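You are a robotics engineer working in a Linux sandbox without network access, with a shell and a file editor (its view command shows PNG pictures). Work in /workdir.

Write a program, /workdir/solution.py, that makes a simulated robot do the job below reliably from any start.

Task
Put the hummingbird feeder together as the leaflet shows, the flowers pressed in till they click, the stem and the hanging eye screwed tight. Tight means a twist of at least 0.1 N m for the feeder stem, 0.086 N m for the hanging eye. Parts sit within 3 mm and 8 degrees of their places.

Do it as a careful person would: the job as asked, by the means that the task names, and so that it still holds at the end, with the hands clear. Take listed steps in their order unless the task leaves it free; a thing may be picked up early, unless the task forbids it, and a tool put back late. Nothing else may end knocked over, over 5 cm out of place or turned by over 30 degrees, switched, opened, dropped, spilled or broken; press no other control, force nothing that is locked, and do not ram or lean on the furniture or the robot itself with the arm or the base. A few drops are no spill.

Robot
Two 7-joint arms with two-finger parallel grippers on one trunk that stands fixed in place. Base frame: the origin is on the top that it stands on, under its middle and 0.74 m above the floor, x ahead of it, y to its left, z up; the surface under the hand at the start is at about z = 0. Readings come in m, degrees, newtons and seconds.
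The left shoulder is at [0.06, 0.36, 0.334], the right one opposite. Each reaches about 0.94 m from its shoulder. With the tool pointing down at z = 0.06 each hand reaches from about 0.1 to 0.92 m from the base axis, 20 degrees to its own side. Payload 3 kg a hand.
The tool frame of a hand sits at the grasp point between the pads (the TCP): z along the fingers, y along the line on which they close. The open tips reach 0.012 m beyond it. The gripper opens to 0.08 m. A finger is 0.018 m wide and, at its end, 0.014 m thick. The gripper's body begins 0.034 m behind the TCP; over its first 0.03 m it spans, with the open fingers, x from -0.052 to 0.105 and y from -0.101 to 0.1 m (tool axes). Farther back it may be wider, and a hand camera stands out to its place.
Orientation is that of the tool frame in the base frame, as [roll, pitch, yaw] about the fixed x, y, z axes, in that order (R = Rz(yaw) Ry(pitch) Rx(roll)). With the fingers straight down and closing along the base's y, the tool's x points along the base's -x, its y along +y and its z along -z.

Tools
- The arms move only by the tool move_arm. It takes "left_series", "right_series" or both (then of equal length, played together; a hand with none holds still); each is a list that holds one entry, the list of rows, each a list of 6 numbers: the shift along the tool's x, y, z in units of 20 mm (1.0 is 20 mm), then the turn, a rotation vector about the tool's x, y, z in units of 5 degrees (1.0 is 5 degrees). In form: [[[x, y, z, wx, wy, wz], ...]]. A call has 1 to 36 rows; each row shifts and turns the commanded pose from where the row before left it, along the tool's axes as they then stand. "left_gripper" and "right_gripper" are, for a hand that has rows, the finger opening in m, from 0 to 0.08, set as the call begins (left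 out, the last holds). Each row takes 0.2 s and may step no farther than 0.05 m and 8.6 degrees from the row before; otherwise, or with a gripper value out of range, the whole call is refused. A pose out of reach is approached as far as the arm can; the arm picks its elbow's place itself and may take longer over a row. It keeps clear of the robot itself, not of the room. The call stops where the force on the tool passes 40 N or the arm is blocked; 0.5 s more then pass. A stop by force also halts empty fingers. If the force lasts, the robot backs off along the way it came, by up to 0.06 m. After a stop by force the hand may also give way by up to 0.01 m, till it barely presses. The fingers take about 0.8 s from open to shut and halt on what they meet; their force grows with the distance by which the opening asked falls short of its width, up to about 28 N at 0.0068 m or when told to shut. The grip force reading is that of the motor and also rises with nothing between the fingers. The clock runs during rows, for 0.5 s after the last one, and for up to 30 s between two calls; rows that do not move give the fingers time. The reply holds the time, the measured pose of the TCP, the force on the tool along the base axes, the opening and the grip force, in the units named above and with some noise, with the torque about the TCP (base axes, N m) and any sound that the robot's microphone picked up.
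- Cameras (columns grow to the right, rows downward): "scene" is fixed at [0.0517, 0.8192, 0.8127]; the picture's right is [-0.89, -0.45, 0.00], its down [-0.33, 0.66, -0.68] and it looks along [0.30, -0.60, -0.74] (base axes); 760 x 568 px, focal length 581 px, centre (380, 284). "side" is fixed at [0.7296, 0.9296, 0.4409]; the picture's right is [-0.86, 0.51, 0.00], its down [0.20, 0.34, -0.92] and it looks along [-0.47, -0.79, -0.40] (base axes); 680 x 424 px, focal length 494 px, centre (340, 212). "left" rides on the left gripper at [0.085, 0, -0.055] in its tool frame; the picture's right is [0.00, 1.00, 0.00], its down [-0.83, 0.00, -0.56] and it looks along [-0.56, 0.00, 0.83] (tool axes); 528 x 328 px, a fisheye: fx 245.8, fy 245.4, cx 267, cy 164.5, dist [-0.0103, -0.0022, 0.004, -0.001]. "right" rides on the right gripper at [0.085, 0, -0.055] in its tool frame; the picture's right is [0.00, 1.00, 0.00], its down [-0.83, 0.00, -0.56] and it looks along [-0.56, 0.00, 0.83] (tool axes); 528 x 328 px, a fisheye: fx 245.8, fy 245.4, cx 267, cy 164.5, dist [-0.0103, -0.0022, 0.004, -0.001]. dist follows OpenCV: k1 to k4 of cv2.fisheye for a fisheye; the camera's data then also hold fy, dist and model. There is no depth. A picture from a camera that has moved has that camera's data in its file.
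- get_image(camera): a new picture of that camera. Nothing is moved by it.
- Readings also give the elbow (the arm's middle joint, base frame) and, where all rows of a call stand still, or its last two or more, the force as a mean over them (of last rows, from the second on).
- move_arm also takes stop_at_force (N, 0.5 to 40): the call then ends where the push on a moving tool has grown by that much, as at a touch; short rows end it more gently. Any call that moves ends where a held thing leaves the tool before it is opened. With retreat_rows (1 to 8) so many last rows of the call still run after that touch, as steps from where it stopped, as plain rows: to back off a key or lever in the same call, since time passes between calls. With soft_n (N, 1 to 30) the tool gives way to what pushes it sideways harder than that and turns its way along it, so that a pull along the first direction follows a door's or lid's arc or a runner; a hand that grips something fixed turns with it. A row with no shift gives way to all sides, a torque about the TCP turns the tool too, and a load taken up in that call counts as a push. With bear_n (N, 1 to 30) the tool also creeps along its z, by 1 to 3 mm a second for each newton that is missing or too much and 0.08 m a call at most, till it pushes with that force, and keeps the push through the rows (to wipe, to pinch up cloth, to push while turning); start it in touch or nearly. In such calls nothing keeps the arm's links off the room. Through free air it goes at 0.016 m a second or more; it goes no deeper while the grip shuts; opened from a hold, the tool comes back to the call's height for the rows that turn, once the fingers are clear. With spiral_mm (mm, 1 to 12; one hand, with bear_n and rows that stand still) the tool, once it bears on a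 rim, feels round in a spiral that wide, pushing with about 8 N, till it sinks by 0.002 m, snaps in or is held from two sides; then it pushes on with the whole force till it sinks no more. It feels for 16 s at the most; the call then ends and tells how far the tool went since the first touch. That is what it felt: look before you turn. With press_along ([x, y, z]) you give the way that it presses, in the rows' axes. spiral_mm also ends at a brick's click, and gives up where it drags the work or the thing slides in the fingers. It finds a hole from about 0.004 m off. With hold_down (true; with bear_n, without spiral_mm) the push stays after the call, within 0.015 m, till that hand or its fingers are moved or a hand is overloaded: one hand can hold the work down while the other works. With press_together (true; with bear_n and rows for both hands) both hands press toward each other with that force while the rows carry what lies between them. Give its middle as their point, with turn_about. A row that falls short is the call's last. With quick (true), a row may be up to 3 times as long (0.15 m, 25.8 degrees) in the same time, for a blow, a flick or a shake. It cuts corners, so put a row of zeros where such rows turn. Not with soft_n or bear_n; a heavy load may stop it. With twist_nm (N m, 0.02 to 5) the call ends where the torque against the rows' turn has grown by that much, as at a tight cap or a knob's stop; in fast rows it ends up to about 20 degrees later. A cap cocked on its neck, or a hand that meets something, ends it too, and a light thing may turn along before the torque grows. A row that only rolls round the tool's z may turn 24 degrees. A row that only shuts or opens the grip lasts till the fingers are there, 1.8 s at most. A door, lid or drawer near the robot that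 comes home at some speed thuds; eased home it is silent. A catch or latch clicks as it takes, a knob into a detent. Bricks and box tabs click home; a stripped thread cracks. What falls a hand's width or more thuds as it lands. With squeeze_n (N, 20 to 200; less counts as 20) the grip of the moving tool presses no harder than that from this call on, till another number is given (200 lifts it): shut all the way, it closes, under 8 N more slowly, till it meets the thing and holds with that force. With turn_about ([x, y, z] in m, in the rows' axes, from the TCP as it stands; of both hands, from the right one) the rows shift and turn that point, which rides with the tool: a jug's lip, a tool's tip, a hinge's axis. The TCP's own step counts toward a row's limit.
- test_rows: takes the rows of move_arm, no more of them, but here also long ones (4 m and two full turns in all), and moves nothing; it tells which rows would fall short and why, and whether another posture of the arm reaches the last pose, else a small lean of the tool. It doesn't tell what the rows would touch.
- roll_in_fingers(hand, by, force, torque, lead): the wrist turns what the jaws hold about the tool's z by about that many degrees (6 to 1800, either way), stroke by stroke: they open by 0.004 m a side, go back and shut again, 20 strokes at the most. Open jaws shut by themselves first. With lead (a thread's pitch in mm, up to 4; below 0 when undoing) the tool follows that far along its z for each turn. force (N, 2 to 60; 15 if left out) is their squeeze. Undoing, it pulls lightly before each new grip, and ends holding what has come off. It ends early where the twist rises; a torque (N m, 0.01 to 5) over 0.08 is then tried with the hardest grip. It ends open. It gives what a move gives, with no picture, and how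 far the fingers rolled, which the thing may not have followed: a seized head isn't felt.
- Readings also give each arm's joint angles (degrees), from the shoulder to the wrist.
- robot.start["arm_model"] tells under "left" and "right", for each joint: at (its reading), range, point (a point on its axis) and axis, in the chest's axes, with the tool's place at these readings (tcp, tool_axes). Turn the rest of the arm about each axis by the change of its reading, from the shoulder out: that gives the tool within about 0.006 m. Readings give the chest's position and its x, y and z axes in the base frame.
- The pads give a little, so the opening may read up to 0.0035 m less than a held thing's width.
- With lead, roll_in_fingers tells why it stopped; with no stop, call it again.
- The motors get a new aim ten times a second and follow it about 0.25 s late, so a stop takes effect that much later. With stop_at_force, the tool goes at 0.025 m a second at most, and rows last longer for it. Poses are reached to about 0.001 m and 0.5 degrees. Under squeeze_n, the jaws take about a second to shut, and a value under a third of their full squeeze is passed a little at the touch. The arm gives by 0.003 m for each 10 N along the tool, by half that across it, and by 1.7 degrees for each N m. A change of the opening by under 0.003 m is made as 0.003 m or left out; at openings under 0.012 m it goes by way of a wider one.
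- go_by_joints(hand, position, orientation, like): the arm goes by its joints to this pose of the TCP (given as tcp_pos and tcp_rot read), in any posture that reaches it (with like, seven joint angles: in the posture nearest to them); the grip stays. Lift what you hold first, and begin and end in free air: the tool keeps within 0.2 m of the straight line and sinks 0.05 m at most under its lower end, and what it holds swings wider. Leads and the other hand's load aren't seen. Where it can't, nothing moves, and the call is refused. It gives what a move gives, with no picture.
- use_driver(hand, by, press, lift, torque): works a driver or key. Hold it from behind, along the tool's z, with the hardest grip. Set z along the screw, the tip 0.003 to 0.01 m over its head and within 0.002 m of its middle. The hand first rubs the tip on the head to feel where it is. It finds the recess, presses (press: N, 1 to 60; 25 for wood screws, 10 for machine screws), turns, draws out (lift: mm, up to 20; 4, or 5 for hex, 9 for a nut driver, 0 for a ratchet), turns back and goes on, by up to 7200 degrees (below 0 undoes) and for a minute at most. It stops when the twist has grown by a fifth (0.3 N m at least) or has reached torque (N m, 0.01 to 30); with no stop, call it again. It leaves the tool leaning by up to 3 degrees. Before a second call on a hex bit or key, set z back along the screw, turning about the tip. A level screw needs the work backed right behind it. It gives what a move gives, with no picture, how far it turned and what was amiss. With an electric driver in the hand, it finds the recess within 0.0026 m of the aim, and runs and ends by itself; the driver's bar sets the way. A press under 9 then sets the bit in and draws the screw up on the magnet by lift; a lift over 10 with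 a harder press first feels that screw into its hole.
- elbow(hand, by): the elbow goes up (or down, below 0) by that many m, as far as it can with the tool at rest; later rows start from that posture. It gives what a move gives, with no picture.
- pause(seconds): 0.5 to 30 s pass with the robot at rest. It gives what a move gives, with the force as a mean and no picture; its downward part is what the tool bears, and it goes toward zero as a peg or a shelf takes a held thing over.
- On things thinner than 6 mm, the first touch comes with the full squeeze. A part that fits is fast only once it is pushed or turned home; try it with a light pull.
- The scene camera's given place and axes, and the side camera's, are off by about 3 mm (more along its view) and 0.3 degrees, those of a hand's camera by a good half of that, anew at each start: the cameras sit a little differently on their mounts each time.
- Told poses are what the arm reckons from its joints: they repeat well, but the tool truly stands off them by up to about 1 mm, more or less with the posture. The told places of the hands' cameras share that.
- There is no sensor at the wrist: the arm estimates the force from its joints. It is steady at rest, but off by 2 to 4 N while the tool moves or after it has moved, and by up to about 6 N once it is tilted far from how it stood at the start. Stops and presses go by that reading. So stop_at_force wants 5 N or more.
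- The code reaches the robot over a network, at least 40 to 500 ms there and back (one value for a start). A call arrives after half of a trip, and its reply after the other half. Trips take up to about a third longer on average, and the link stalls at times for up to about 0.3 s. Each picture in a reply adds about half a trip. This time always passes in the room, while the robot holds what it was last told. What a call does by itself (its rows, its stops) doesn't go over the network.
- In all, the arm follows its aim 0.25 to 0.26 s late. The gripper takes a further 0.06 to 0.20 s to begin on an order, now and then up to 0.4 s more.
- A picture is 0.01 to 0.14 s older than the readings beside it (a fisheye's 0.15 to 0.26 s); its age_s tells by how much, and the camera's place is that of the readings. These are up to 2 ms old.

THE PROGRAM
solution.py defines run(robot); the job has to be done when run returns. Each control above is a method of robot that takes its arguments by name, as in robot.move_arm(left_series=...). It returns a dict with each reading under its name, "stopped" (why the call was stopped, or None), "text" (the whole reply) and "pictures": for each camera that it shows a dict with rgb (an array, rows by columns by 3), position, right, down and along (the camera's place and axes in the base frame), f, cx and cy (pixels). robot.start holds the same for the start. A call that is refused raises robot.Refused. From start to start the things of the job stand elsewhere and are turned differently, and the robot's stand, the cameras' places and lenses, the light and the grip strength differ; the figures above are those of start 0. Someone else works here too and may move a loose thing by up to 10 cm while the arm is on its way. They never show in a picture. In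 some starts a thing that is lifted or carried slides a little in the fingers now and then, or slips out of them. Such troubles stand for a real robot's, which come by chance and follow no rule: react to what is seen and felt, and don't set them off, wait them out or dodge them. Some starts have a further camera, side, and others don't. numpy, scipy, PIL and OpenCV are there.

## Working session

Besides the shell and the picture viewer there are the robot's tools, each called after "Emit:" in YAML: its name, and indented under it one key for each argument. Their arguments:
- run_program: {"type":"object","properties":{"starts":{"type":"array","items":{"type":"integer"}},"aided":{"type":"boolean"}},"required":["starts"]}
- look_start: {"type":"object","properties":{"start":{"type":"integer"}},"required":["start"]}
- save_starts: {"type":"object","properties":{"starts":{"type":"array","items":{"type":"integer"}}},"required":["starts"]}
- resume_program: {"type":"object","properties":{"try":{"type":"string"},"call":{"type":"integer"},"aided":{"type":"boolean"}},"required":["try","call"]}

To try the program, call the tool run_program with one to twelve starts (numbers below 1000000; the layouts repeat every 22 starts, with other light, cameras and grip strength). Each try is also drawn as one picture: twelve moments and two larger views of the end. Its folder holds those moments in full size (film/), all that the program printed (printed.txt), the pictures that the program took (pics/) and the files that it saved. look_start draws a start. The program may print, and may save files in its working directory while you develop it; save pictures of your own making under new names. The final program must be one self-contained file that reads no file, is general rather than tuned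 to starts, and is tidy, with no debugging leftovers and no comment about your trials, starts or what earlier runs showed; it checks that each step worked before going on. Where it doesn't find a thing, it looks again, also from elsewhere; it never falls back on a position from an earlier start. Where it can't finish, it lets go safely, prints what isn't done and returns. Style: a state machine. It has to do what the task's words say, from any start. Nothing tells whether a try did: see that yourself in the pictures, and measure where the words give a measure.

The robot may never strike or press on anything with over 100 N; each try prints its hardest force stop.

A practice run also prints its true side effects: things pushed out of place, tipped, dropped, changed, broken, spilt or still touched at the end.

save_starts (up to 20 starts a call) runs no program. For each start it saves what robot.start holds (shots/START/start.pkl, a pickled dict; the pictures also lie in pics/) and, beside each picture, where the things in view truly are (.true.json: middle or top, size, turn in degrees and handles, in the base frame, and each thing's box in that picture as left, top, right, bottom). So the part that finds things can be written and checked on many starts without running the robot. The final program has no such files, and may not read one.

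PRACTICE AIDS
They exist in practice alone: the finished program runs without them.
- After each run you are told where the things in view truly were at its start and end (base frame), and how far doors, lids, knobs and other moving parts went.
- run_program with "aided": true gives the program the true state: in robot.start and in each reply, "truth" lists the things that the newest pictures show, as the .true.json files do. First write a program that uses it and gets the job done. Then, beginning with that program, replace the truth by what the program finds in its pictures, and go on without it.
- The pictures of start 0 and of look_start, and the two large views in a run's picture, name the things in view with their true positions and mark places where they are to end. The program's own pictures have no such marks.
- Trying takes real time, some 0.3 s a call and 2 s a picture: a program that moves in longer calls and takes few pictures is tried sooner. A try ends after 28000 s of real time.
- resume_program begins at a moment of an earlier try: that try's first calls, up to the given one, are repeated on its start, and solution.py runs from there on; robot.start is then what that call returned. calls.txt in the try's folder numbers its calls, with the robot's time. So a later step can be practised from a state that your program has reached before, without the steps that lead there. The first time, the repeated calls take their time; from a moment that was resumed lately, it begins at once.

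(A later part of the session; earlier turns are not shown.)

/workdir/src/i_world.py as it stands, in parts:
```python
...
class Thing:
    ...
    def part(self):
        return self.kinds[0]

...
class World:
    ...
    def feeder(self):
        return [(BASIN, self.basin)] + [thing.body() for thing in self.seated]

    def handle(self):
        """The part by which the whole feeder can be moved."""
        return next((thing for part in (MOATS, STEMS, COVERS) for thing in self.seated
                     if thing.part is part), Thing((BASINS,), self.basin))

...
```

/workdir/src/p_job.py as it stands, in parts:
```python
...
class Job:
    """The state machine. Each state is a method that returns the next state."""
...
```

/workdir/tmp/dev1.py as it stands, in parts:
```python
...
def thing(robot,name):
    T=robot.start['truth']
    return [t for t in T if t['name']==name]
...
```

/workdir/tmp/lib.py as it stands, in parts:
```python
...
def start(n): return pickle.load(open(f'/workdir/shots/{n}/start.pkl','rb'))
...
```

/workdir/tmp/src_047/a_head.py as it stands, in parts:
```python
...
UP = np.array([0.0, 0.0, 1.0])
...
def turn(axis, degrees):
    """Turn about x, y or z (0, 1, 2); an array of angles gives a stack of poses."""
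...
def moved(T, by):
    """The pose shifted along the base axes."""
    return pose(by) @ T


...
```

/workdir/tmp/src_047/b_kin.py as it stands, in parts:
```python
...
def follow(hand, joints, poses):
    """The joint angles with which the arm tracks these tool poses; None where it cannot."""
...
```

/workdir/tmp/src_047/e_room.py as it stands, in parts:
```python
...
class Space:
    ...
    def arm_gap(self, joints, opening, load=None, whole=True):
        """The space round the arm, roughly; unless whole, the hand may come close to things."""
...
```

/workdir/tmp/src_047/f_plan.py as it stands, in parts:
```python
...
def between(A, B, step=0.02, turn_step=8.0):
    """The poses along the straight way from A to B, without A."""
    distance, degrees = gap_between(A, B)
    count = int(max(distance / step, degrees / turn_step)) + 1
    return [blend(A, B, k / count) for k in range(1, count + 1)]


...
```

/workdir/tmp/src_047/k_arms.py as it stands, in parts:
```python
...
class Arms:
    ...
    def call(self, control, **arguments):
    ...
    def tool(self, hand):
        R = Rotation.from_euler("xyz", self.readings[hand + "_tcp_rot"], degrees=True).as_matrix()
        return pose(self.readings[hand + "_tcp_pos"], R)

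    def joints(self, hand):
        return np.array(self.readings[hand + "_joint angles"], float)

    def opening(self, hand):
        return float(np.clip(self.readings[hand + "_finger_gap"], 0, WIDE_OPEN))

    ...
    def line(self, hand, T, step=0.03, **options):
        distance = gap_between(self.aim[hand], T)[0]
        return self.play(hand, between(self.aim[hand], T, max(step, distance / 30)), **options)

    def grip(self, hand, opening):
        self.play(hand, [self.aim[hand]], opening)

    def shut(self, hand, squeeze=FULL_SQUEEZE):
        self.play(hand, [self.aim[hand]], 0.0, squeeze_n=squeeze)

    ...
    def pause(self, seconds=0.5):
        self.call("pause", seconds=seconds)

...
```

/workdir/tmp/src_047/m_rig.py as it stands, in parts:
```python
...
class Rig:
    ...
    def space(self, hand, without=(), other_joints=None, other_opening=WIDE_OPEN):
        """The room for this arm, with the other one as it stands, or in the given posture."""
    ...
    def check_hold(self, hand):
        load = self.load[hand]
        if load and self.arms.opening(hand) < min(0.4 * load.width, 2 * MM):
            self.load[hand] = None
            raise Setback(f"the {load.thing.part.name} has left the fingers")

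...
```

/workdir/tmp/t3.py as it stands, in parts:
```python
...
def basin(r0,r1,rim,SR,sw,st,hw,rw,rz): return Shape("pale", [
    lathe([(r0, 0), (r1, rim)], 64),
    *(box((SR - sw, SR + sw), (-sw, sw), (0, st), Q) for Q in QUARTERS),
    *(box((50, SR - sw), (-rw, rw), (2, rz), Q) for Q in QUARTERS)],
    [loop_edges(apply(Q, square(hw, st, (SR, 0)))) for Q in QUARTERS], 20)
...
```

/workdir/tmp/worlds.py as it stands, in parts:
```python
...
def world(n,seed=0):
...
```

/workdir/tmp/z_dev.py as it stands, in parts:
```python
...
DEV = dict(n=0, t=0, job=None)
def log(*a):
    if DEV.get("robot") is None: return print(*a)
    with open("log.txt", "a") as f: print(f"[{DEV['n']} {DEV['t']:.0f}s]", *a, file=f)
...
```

```bash
cd /workdir
cat > tmp/x_drop2.py <<'E'


# ---- dev: let parts fall on and beside the feeder, to test the recovery
PATIENCE = 60
_ODDS = {"feeder cover": 0.7, "rain guard": 0.7, "ant moat": 0.6, "bead": 0.7, "feeder stem": 0.4, "hanging eye": 0.6, "perch": 0.2, "feeding flower": 0.2}
_watch = Job.watch
def _watch2(self, entry):
    hand, load, arms = self.hand, self.load, self.arms
    if DEV.get("robot") is not None:
        rng = DEV.setdefault("rng", np.random.default_rng(int(abs(DEV["robot"].start["pictures"]["scene"]["position"][0]) * 1e6)))
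        name, done = load.thing.part.name, DEV.setdefault("dropped", [])
        if name not in done and rng.random() < _ODDS[name]:
            for _ in range(30):
                r = 0.0 if rng.random() < 0.2 else rng.uniform(0.0, 0.1)
                T = moved(arms.aim[hand], turn(2, rng.uniform(0, 360))[:3, 0] * r + UP * (0.015 if r else 0))
                track = follow(hand, arms.joints(hand), list(between(arms.aim[hand], T, 0.02)))
                if track is not None and self.rig.space(hand).arm_gap(np.array(track), arms.opening(hand), None).min() > 0.005:
                    break
            else:
                return _watch(self, entry)
            arms.line(hand, T)
            done.append(name); T = arms.tool(hand) @ load.T
            log("DROP", name, (T[:3, 3] - self.world.basin[:3, 3]).round(3) * 1000)
            arms.grip(hand, load.width + 0.012); arms.pause(1.0); arms.shut(hand)
            if DEV["robot"].start.get("truth"):
                keep_ = arms.reply, arms.resting
                arms.call('get_image', camera='scene'); arms.reply, arms.resting = keep_
                log("LANDED", [((np.array(t['centre']) - self.world.basin[:3, 3]).round(3) * 1000, t['tilt']) for t in DEV['truth'] if t['name'] == name and np.linalg.norm(np.array(t['centre'][:2]) - self.world.basin[:2, 3]) < 0.3])
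            self.rig.check_hold(hand)
    return _watch(self, entry)
Job.watch = _watch2
E
tmp/build.sh tmp/z_dev.py tmp/x_drop2.py; grep -n "def follow" -A12 src/b_kin.py | head -20; grep -n "def between" -A10 src/a_head.py
```

```text
3318 solution.py
87:def follow(hand, joints, poses):
88-    """The joint angles with which the arm tracks these tool poses; None where it cannot."""
89-    track = []
90-    q = np.array(joints, float)
91-    for T in poses:
92-        for _ in range(6):
93-            frames = link_frames(hand, q)
94-            error = np.concatenate([T[:3, 3] - frames[7, :3, 3],
95-                                    rotvec(T[:3, :3] @ frames[7, :3, :3].T)])
96-            if np.abs(error).max() < 2e-4:
97-                break
98-            J = jacobian(hand, frames)
99-            q = q + np.degrees(J.T @ np.linalg.solve(J @ J.T + 1e-5 * np.eye(6), error))
```

Emit:
run_program:
  starts: [602,603,604,605,606,607]
  aided: true

```text
start 602: the program ran to its end; ended at 1939 s after 1252 calls; force stops 0; side effects: none; picture: runs/048_start602/film.png
truly, at the start (base frame, m): feeder basin middle [0.289, -0.047, 0.032], turned -94.0 degrees; feeder cover middle [0.119, 0.193, 0.011], turned 142.0 degrees; perch middle [0.09, -0.148, 0.009], turned 160.0 degrees; perch middle [0.477, -0.02, 0.009], turned 20.0 degrees; perch middle [0.023, -0.139, 0.009], turned 58.0 degrees; perch middle [0.503, -0.378, 0.009], turned -43.0 degrees; rain guard middle [0.371, 0.175, 0.024], turned -51.0 degrees; bead middle [0.337, 0.41, 0.009], turned 106.0 degrees; ant moat middle [0.245, 0.425, 0.015], turned -8.0 degrees; feeding flower middle [0.121, -0.065, 0.012], turned -126.0 degrees; feeding flower middle [0.397, -0.238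, 0.014], turned -100.0 degrees; feeding flower middle [0.312, -0.191, 0.012], turned -179.0 degrees; feeding flower middle [0.311, -0.516, 0.012], turned 162.0 degrees; feeder stem middle [0.358, -0.318, 0.081], turned -90.0 degrees; hanging eye middle [0.418, 0.321, 0.012], turned -92.0 degrees; leaflet middle [0.633, -0.1, 0.133], turned -90.0 degrees
truly, at the end (base frame, m): feeder basin middle [0.294, -0.046, 0.032], turned -94.0 degrees; feeder cover middle [0.294, -0.046, 0.045], turned 176.0 degrees; perch middle [0.19, -0.039, 0.028], turned 176.0 degrees; perch middle [0.397, -0.053, 0.028], turned -4.0 degrees; perch middle [0.301, 0.057, 0.028], turned 86.0 degrees; perch middle [0.287, -0.15, 0.028], turned -94.0 degrees; rain guard middle [0.293, -0.046, 0.126], turned -60.0 degrees; bead middle [0.293, -0.046, 0.159], turned 27.0 degrees; ant moat middle [0.294, -0.046, 0.183], turned -18.0 degrees; feeding flower middle [0.347, -0.05, 0.044], turned -173.0 degrees; feeding flower middle [0.298, 0.007, 0.044], turned 16.0 degrees; feeding flower middle [0.29, -0.098, 0.044], turned -145.0 degrees; feeding flower middle [0.241, -0.042, 0.044], turned -73.0 degrees; feeder stem middle [0.294, -0.046, 0.131], turned 97.0 degrees; hanging eye middle [0.294, -0.046, 0.218], turned 176.0 degrees; drying block middle [0.285, -0.355, 0.013], turned -90.0 degrees
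seated 14 t 1939 cpu 305 ['107 inspect: the left arm has no way for its next move', '809 align: the ant moat has left the fingers'] 2

start 603: the program ran to its end; ended at 2452 s after 1460 calls; force stops 6, the hardest at 64 N; side effects: none; picture: runs/048_start603/film.png
truly, at the start (base frame, m): feeder basin middle [0.327, 0.212, 0.032], turned -87.0 degrees; feeder cover middle [0.24, 0.486, 0.011], turned 105.0 degrees; perch middle [0.482, 0.029, 0.009], turned -41.0 degrees; perch middle [0.121, 0.161, 0.009], turned 128.0 degrees; perch middle [0.244, 0.068, 0.009], turned 1.0 degrees; perch middle [0.531, -0.16, 0.009], turned -127.0 degrees; rain guard middle [0.462, 0.437, 0.024], turned -90.0 degrees; bead middle [0.234, 0.631, 0.009], turned -13.0 degrees; ant moat middle [0.407, 0.572, 0.015], turned -153.0 degrees; feeding flower middle [0.179, -0.243, 0.012], turned -114.0 degrees; feeding flower middle [0.517, 0.105, 0.012], turned -86.0 degrees; feeding flower middle [0.22, -0.145, 0.012], turned -77.0 degrees; feeding flower middle [0.28, -0.266, 0.012], turned 19.0 degrees; feeder stem middle [0.408, -0.068, 0.081], turned -90.0 degrees; hanging eye middle [0.477, 0.263, 0.012], turned 133.0 degrees; leaflet middle [0.656, 0.172, 0.133], turned -89.0 degrees
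truly, at the end (base frame, m): feeder basin middle [0.334, 0.23, 0.032], turned -87.0 degrees; feeder cover middle [0.335, 0.229, 0.045], turned 3.0 degrees; perch middle [0.231, 0.224, 0.028], turned -177.0 degrees; perch middle [0.34, 0.126, 0.028], turned -87.0 degrees; perch middle [0.438, 0.235, 0.028], turned 3.0 degrees; perch middle [0.329, 0.333, 0.028], turned 93.0 degrees; rain guard middle [0.335, 0.23, 0.126], turned 175.0 degrees; bead middle [0.334, 0.229, 0.159], turned -111.0 degrees; ant moat middle [0.334, 0.229, 0.183], turned 92.0 degrees; feeding flower middle [0.338, 0.176, 0.044], turned 1.0 degrees; feeding flower middle [0.388, 0.232, 0.044], turned -46.0 degrees; feeding flower middle [0.332, 0.282, 0.044], turned -97.0 degrees; feeding flower middle [0.282, 0.226, 0.044], turned -88.0 degrees; feeder stem middle [0.334, 0.23, 0.131], turned 161.0 degrees; hanging eye middle [0.334, 0.23, 0.218], turned 25.0 degrees; short herb box middle [0.407, -0.887, 0.086], turned -90.0 degrees
seated 14 t 2452 cpu 186 ['307 align: the feeding flower has left the fingers', '435 fetch: the fingers missed the feeding flower', '659 align: the feeder stem has left the fingers', '843 review: the arms find no place to look from', '894 align: the rain guard has left the fingers'] 8

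start 604: the program ran to its end; ended at 2348 s after 1388 calls; force stops 0; side effects: none; picture: runs/048_start604/film.png
truly, at the start (base frame, m): feeder basin middle [0.256, -0.116, 0.032], turned 174.0 degrees; feeder cover middle [0.164, 0.112, 0.011], turned 93.0 degrees; perch middle [0.251, -0.555, 0.009], turned -168.0 degrees; perch middle [0.529, -0.189, 0.009], turned -46.0 degrees; perch middle [0.204, -0.637, 0.009], turned -169.0 degrees; perch middle [0.194, -0.465, 0.009], turned -138.0 degrees; rain guard middle [0.542, 0.146, 0.024], turned 90.0 degrees; bead middle [0.408, 0.236, 0.009], turned -109.0 degrees; ant moat middle [0.247, 0.384, 0.015], turned -131.0 degrees; feeding flower middle [0.52, -0.109, 0.012], turned 62.0 degrees; feeding flower middle [0.431, -0.101, 0.012], turned 51.0 degrees; feeding flower middle [0.194, -0.368, 0.012], turned 60.0 degrees; feeding flower middle [0.264, -0.266, 0.012], turned 76.0 degrees; feeder stem middle [0.446, -0.37, 0.081], turned -96.0 degrees; hanging eye middle [0.47, 0.002, 0.012], turned -123.0 degrees; drying block middle [0.369, -0.399, 0.013], turned -96.0 degrees
truly, at the end (base frame, m): feeder basin middle [0.253, -0.119, 0.032], turned 174.0 degrees; feeder cover middle [0.254, -0.118, 0.045], turned -6.0 degrees; perch middle [0.15, -0.107, 0.028], turned 174.0 degrees; perch middle [0.356, -0.13, 0.028], turned -6.0 degrees; perch middle [0.265, -0.016, 0.028], turned 84.0 degrees; perch middle [0.242, -0.221, 0.028], turned -96.0 degrees; rain guard middle [0.253, -0.118, 0.126], turned 7.0 degrees; bead middle [0.018, 0.251, 0.012], turned -95.0 degrees; ant moat middle [0.247, 0.384, 0.015], turned -131.0 degrees; feeding flower middle [0.201,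 -0.113, 0.044], turned 3.0 degrees; feeding flower middle [0.306, -0.124, 0.044], turned 45.0 degrees; feeding flower middle [0.248, -0.171, 0.044], turned 93.0 degrees; feeding flower middle [0.259, -0.066, 0.044], turned 15.0 degrees; feeder stem middle [0.253, -0.119, 0.131], turned -69.0 degrees; hanging eye middle [0.47, 0.002, 0.012], turned -123.0 degrees; drying block middle [0.369, -0.399, 0.013], turned -96.0 degrees
Not done: 1 x bead
Not done: 1 x ant moat
Not done: 1 x hanging eye
The last setback: there is no room to take the bead
seated 11 t 2348 cpu 228 ['221 put_down: the right arm has no way for its next move', '221 put_down: the right arm has no way for its next move', '222 put_down: the right arm has no way for its next move', '224 survey: the right arm has no way for its next move', '297 inspect: the feeder cover cannot be made out'] 18

start 605: the program ran to its end; ended at 1106 s after 756 calls; force stops 0; side effects: none; picture: runs/048_start605/film.png
truly, at the start (base frame, m): feeder basin middle [0.258, -0.216, 0.032], turned 2.0 degrees; feeder cover middle [0.182, 0.037, 0.011], turned -46.0 degrees; perch middle [0.462, -0.216, 0.009], turned 56.0 degrees; perch middle [0.239, -0.503, 0.026], turned -42.0 degrees; perch middle [0.559, -0.49, 0.009], turned 47.0 degrees; perch middle [0.474, -0.422, 0.009], turned -125.0 degrees; rain guard middle [0.428, 0.072, 0.024], turned -83.0 degrees; bead middle [0.418, -0.089, 0.009], turned 71.0 degrees; ant moat middle [0.395, 0.318, 0.015], turned 160.0 degrees; feeding flower middle [0.344, -0.672, 0.012], turned 102.0 degrees; feeding flower middle [0.482, -0.326, 0.012], turned -137.0 degrees; feeding flower middle [0.173, -0.543, 0.012], turned 168.0 degrees;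 feeding flower middle [0.21, -0.592, 0.012], turned -83.0 degrees; feeder stem middle [0.408, -0.468, 0.081], turned -90.0 degrees; hanging eye middle [0.435, 0.24, 0.012], turned 50.0 degrees; leaflet middle [0.674, -0.24, 0.133], turned -90.0 degrees
truly, at the end (base frame, m): feeder basin middle [0.295, -0.171, 0.032], turned 1.0 degrees; feeder cover middle [0.295, -0.171, 0.045], turned -89.0 degrees; perch middle [0.293, -0.067, 0.028], turned 92.0 degrees; perch middle [0.202, 0.108, 0.009], turned -61.0 degrees; perch middle [0.297, -0.274, 0.028], turned -90.0 degrees; perch middle [0.399, -0.169, 0.028], turned 1.0 degrees; rain guard middle [0.428, 0.072, 0.024], turned -83.0 degrees; bead middle [0.418, -0.089, 0.009], turned 71.0 degrees; ant moat middle [0.395, 0.318, 0.015], turned 160.0 degrees; feeding flower middle [0.344, -0.672, 0.012], turned 102.0 degrees; feeding flower middle [0.482, -0.326, 0.012], turned -137.0 degrees; feeding flower middle [0.173, -0.543, 0.012], turned 168.0 degrees; feeding flower middle [0.21, -0.592, 0.012], turned -83.0 degrees; feeder stem middle [0.408, -0.468, 0.081], turned -90.0 degrees; hanging eye middle [0.435, 0.24, 0.012], turned 50.0 degrees; drying block middle [0.335, -0.505, 0.013], turned -90.0 degrees
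Not done: 4 x perch
Not done: 1 x feeder cover
Not done: 4 x feeding flower
Not done: 1 x feeder stem
Not done: 1 x rain guard
Not done: 1 x bead
Not done: 1 x ant moat
Not done: 1 x hanging eye
The last setback: the perch and its place cannot be made out
seated 0 t 1106 cpu 105 ['154 align: the perch has left the fingers', '406 align: the feeder cover has left the fingers', '437 review: the arms find no place to look from', '493 align: the perch and its place cannot be made out', '506 align: the perch and its place cannot be made out'] 15

start 606: the program ran to its end; ended at 847 s after 523 calls; force stops 0; side effects: none; picture: runs/048_start606/film.png
truly, at the start (base frame, m): feeder basin middle [0.353, -0.25, 0.032], turned -2.0 degrees; feeder cover middle [0.213, -0.01, 0.011], turned 29.0 degrees; perch middle [0.466, -0.508, 0.014], turned 101.0 degrees; perch middle [0.295, -0.709, 0.009], turned -135.0 degrees; perch middle [0.119, -0.461, 0.009], turned 75.0 degrees; perch middle [0.185, -0.377, 0.009], turned -54.0 degrees; rain guard middle [0.448, 0.003, 0.024], turned -87.0 degrees; bead middle [0.471, 0.235, 0.009], turned 145.0 degrees; ant moat middle [0.31, 0.169, 0.015], turned -127.0 degrees; feeding flower middle [0.361, -0.112, 0.012], turned -118.0 degrees; feeding flower middle [0.502, -0.465, 0.012], turned 73.0 degrees; feeding flower middle [0.223, -0.545, 0.014], turned -122.0 degrees; feeding flower middle [0.172, -0.636, 0.012], turned -114.0 degrees; feeder stem middle [0.408, -0.468, 0.081], turned -90.0 degrees; hanging eye middle [0.422, 0.177, 0.012], turned -166.0 degrees; leaflet middle [0.657, -0.205, 0.133], turned -89.0 degrees
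truly, at the end (base frame, m): feeder basin middle [0.352, -0.249, 0.032], turned -2.0 degrees; feeder cover middle [0.213, -0.01, 0.011], turned 29.0 degrees; perch middle [0.249, -0.246, 0.028], turned 178.0 degrees; perch middle [0.456, -0.254, 0.028], turned -2.0 degrees; perch middle [0.205, -0.437, 0.009], turned 81.0 degrees; perch middle [0.356, -0.146, 0.028], turned 88.0 degrees; rain guard middle [0.448, 0.003, 0.024], turned -87.0 degrees; bead middle [0.471, 0.235, 0.009], turned 145.0 degrees; ant moat middle [0.31, 0.169, 0.015], turned -127.0 degrees; feeding flower middle [0.361, -0.112, 0.012], turned -118.0 degrees; feeding flower middle [0.502, -0.465, 0.012], turned 73.0 degrees; feeding flower middle [0.223, -0.545, 0.014], turned -122.0 degrees; feeding flower middle [0.172, -0.636, 0.012], turned -114.0 degrees; feeder stem middle [0.561, -0.73, 0.075], turned -170.0 degrees; hanging eye middle [0.422, 0.177, 0.012], turned -166.0 degrees; drying block middle [0.335, -0.505, 0.013], turned -90.0 degrees
Not done: 1 x perch
Not done: 1 x feeder cover
Not done: 4 x feeding flower
Not done: 1 x feeder stem
Not done: 1 x rain guard
Not done: 1 x bead
Not done: 1 x ant moat
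Not done: 1 x hanging eye
The last setback: the perch cannot be made out
seated 3 t 847 cpu 103 ['294 inspect: the perch cannot be made out'] 1

start 607: the program ran to its end; ended at 1074 s after 728 calls; force stops 0; side effects: none; picture: runs/048_start607/film.png
truly, at the start (base frame, m): feeder basin middle [0.212, 0.053, 0.032], turned 75.0 degrees; feeder cover middle [0.284, 0.28, 0.011], turned 177.0 degrees; perch middle [0.449, 0.026, 0.009], turned 168.0 degrees; perch middle [0.491, -0.282, 0.014], turned 133.0 degrees; perch middle [0.315, -0.452, 0.014], turned 157.0 degrees; perch middle [0.523, -0.191, 0.009], turned -54.0 degrees; rain guard middle [0.452, 0.242, 0.024], turned 91.0 degrees; bead middle [0.343, 0.517, 0.009], turned 107.0 degrees; ant moat middle [0.63, 0.365, 0.015], turned 176.0 degrees; feeding flower middle [0.397, -0.077, 0.012], turned -15.0 degrees; feeding flower middle [0.196, -0.316, 0.012], turned 113.0 degrees; feeding flower middle [0.398, -0.022, 0.012], turned 155.0 degrees; feeding flower middle [0.473, -0.436, 0.012], turned -81.0 degrees; feeder stem middle [0.431, -0.241, 0.081], turned -86.0 degrees; hanging eye middle [0.566, 0.267, 0.012], turned -88.0 degrees; leaflet middle [0.677, 0.012, 0.133], turned -88.0 degrees
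truly, at the end (base frame, m): feeder basin middle [0.212, 0.052, 0.032], turned 75.0 degrees; feeder cover middle [0.212, 0.053, 0.045], turned -105.0 degrees; perch middle [0.185, -0.048, 0.028], turned -105.0 degrees; perch middle [0.504, -0.094, 0.014], turned 40.0 degrees; perch middle [0.112, 0.079, 0.028], turned 165.0 degrees; perch middle [0.26, 0.242, 0.009], turned -19.0 degrees; rain guard middle [0.452, 0.242, 0.024], turned 91.0 degrees; bead middle [0.343, 0.517, 0.009], turned 107.0 degrees; ant moat middle [0.63, 0.365, 0.015], turned 176.0 degrees; feeding flower middle [0.397, -0.077, 0.012], turned -15.0 degrees; feeding flower middle [0.196, -0.316, 0.012], turned 113.0 degrees; feeding flower middle [0.398, -0.022, 0.012], turned 155.0 degrees; feeding flower middle [0.473, -0.436, 0.012], turned -81.0 degrees; feeder stem middle [0.431, -0.241, 0.081], turned -86.0 degrees; hanging eye middle [0.566, 0.267, 0.012], turned -88.0 degrees
Not done: 4 x perch
Not done: 1 x feeder cover
Not done: 4 x feeding flower
Not done: 1 x feeder stem
Not done: 1 x rain guard
Not done: 1 x bead
Not done: 1 x ant moat
Not done: 1 x hanging eye
The last setback: the arms find no place to look from
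seated 0 t 1074 cpu 135 ['173 align: the perch has left the fingers', '380 align: the feeder cover has left the fingers', '514 put_down: the perch has left the fingers', '598 align: the perch and its place cannot be made out', '613 align: the perch and its place cannot be made out'] 9
```

```bash
cd /workdir; grep -v "  fit" runs/048_start606/log.txt | awk -F'[][ ]' '$2>=120' | cut -c1-170 | head -90
```

```text
[132 206s] ALIGN -> INSERT  cpu 1
[133 209s] INSERT -> RELEASE  cpu 0
[136 213s] RELEASE -> CHECK  cpu 0
[139 214s] CHECK -> CHOOSE  cpu 0
[139 214s] CHOOSE -> INSPECT  cpu 0
[146 226s] INSPECT -> FETCH ('perch', array([ 0.18, -0.38,  0.01]), 'tilt 37') cpu 2
[146 226s] FETCH -> MAKE_ROOM right cpu 0
[146 226s] MAKE_ROOM -> INSPECT  cpu 0
[156 244s] INSPECT -> FETCH ('feeder stem', array([ 0.41, -0.47,  0.05]), 'tilt 0') cpu 2
[167 263s] FETCH -> RAKE right cpu 7
[177 286s] RAKE -> PUT_DOWN  cpu 3
[184 298s] PUT_DOWN -> INSPECT  cpu 0
[191 307s] INSPECT -> CHOOSE ('feeder stem', array([ 0.56, -0.61,  0.04]), 'tilt 0') cpu 1
[191 307s] CHOOSE -> INSPECT  cpu 0
[197 320s] INSPECT -> FETCH ('perch', array([ 0.19, -0.48,  0.01]), 'tilt 35') cpu 4
[210 341s] FETCH -> ALIGN right cpu 0
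[228 369s] ALIGN -> INSERT  cpu 2
[229 371s] INSERT -> RELEASE  cpu 0
[232 375s] RELEASE -> CHECK  cpu 0
[235 376s] CHECK -> CHOOSE  cpu 0
[235 376s] CHOOSE -> INSPECT  cpu 0
[246 395s] INSPECT -> FETCH ('perch', array([ 0.12, -0.46,  0.01]), 'tilt 36') cpu 2
[246 395s] FETCH -> MAKE_ROOM right cpu 0
[246 395s] MAKE_ROOM -> INSPECT  cpu 0
[253 408s] INSPECT -> FETCH ('feeder stem', array([ 0.56, -0.61,  0.04]), 'tilt 0') cpu 2
[264 427s] FETCH -> RAKE right cpu 4
[274 449s] RAKE -> PUT_DOWN  cpu 2
[281 460s] PUT_DOWN -> INSPECT  cpu 0
[288 469s] INSPECT -> CHOOSE ('feeder stem', array([ 0.56, -0.61,  0.04]), 'tilt 0') cpu 1
[288 469s] CHOOSE -> INSPECT  cpu 0
[294 483s] INSPECT SETBACK the perch cannot be made out 
[298 490s] RECOVER -> SURVEY  cpu 0
[321 524s]   survey [(' cover', 211, -10), (' guard', 447, 1), ('r stem', 559, -611), ('perch', 202, -440), ('flower', 500, -465), ('flower', 359, -112), ('flower', 171, 
[321 524s] SURVEY -> CHOOSE  cpu 9
[321 524s] CHOOSE -> INSPECT  cpu 0
[328 545s] INSPECT -> FETCH ('perch', array([ 0.2 , -0.44,  0.01]), 'tilt 36') cpu 2
[328 545s] FETCH -> MAKE_ROOM right cpu 0
[328 545s] MAKE_ROOM -> CHOOSE  cpu 0
[328 545s] CHOOSE -> INSPECT  cpu 0
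[334 554s] INSPECT -> FETCH ('perch', array([ 0.2 , -0.44,  0.01]), 'tilt 36') cpu 2
[334 554s] FETCH -> MAKE_ROOM right cpu 0
[334 554s] MAKE_ROOM -> INSPECT  cpu 0
[341 565s] INSPECT -> FETCH ('feeder stem', array([ 0.56, -0.61,  0.04]), 'tilt 0') cpu 2
[352 582s] FETCH -> PUT_DOWN right cpu 1
[358 591s] PUT_DOWN -> INSPECT  cpu 0
[365 600s] INSPECT -> CHOOSE ('feeder stem', array([ 0.56, -0.67,  0.04]), 'tilt 0') cpu 1
[365 600s] CHOOSE -> INSPECT  cpu 0
[371 613s] INSPECT -> FETCH ('perch', array([ 0.2 , -0.44,  0.01]), 'tilt 36') cpu 2
[371 613s] FETCH -> MAKE_ROOM right cpu 0
[371 613s] MAKE_ROOM -> INSPECT  cpu 0
[378 624s] INSPECT -> FETCH ('feeder stem', array([ 0.56, -0.67,  0.04]), 'tilt 0') cpu 1
[389 637s] FETCH -> PUT_DOWN right cpu 1
[395 646s] PUT_DOWN -> INSPECT  cpu 0
[402 655s] INSPECT -> CHOOSE ('feeder stem', array([ 0.56, -0.73,  0.04]), 'tilt 0') cpu 1
[402 655s] CHOOSE -> INSPECT  cpu 0
[408 668s] INSPECT -> FETCH ('perch', array([ 0.2 , -0.44,  0.01]), 'tilt 36') cpu 2
[408 668s] FETCH -> MAKE_ROOM right cpu 0
[408 668s] MAKE_ROOM -> INSPECT  cpu 0
[415 679s] INSPECT -> FETCH ('feeder stem', array([ 0.56, -0.73,  0.04]), 'tilt 0') cpu 1
[426 693s] FETCH -> PUT_DOWN right cpu 1
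[432 702s] PUT_DOWN -> INSPECT  cpu 0
[439 712s] INSPECT -> CHOOSE ('feeder stem', array([ 0.56, -0.61,  0.04]), 'tilt 0') cpu 2
[439 712s] CHOOSE -> INSPECT  cpu 0
[446 723s] INSPECT -> FETCH ('perch', array([ 0.2 , -0.44,  0.01]), 'tilt 36') cpu 2
[446 723s] FETCH -> MAKE_ROOM right cpu 0
[446 723s] MAKE_ROOM -> INSPECT  cpu 0
[453 734s] INSPECT -> FETCH ('feeder stem', array([ 0.56, -0.61,  0.04]), 'tilt 0') cpu 2
[465 751s] FETCH -> PUT_DOWN right cpu 1
[471 760s] PUT_DOWN -> INSPECT  cpu 0
[478 769s] INSPECT -> CHOOSE ('feeder stem', array([ 0.56, -0.67,  0.04]), 'tilt 0') cpu 1
[478 769s] CHOOSE -> INSPECT  cpu 0
[484 782s] INSPECT -> FETCH ('perch', array([ 0.2 , -0.44,  0.01]), 'tilt 36') cpu 2
[484 782s] FETCH -> MAKE_ROOM right cpu 0
[484 782s] MAKE_ROOM -> INSPECT  cpu 0
[491 793s] INSPECT -> FETCH ('feeder stem', array([ 0.56, -0.67,  0.04]), 'tilt 0') cpu 1
[503 810s] FETCH -> PUT_DOWN right cpu 1
[509 820s] PUT_DOWN -> INSPECT  cpu 0
[516 829s] INSPECT -> CHOOSE ('feeder stem', array([ 0.56, -0.73,  0.04]), 'tilt 1') cpu 1
[516 829s] CHOOSE -> INSPECT  cpu 0
[522 842s] INSPECT -> FETCH ('perch', array([ 0.2 , -0.44,  0.01]), 'tilt 36') cpu 2
[523 847s] FINISH -> DONE  cpu 0
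```

```bash
cd /workdir; ls; ls tries 2>/dev/null | tail -20; cat tmp/build.sh; wc -l src/*; df -h . | tail -1
```

```text
__pycache__
pics
runs
shots
solution.py
src
start0
tmp
#!/bin/bash
# usage: build.sh [extra files] -> solution.py ; SNAP="try call" embeds the state saved at that call
cd /workdir; cat src/[a-y]_*.py "$@" > solution.py
if [ -n "$SNAP" ]; then python - $SNAP >> solution.py <<'PY'
import sys,pickle,zlib,base64
f=open(f'/workdir/runs/{sys.argv[1]}/events.pkl','rb'); got=None
try:
    while True:
        n,tag,b=pickle.load(f)
        if n==int(sys.argv[2]) and tag.startswith('state') and (len(sys.argv)<4 or sys.argv[3] in tag) and got is None: got=(tag,b)
except EOFError: pass
print('SNAP =',(int(sys.argv[2]),base64.b64encode(zlib.compress(got[1])).decode())); print(got[0],file=sys.stderr)
PY
fi
python -m py_compile solution.py && wc -l solution.py
   130 src/a_head.py
   105 src/b_kin.py
   221 src/c_shapes.py
   269 src/d_vision.py
   166 src/e_room.py
   157 src/f_plan.py
   155 src/g_parts.py
   307 src/h_find.py
   292 src/i_world.py
   109 src/k_arms.py
   149 src/m_rig.py
   400 src/n_choose.py
   705 src/p_job.py
  3165 total
/dev/vda        252G   30G   52G  37% /
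```

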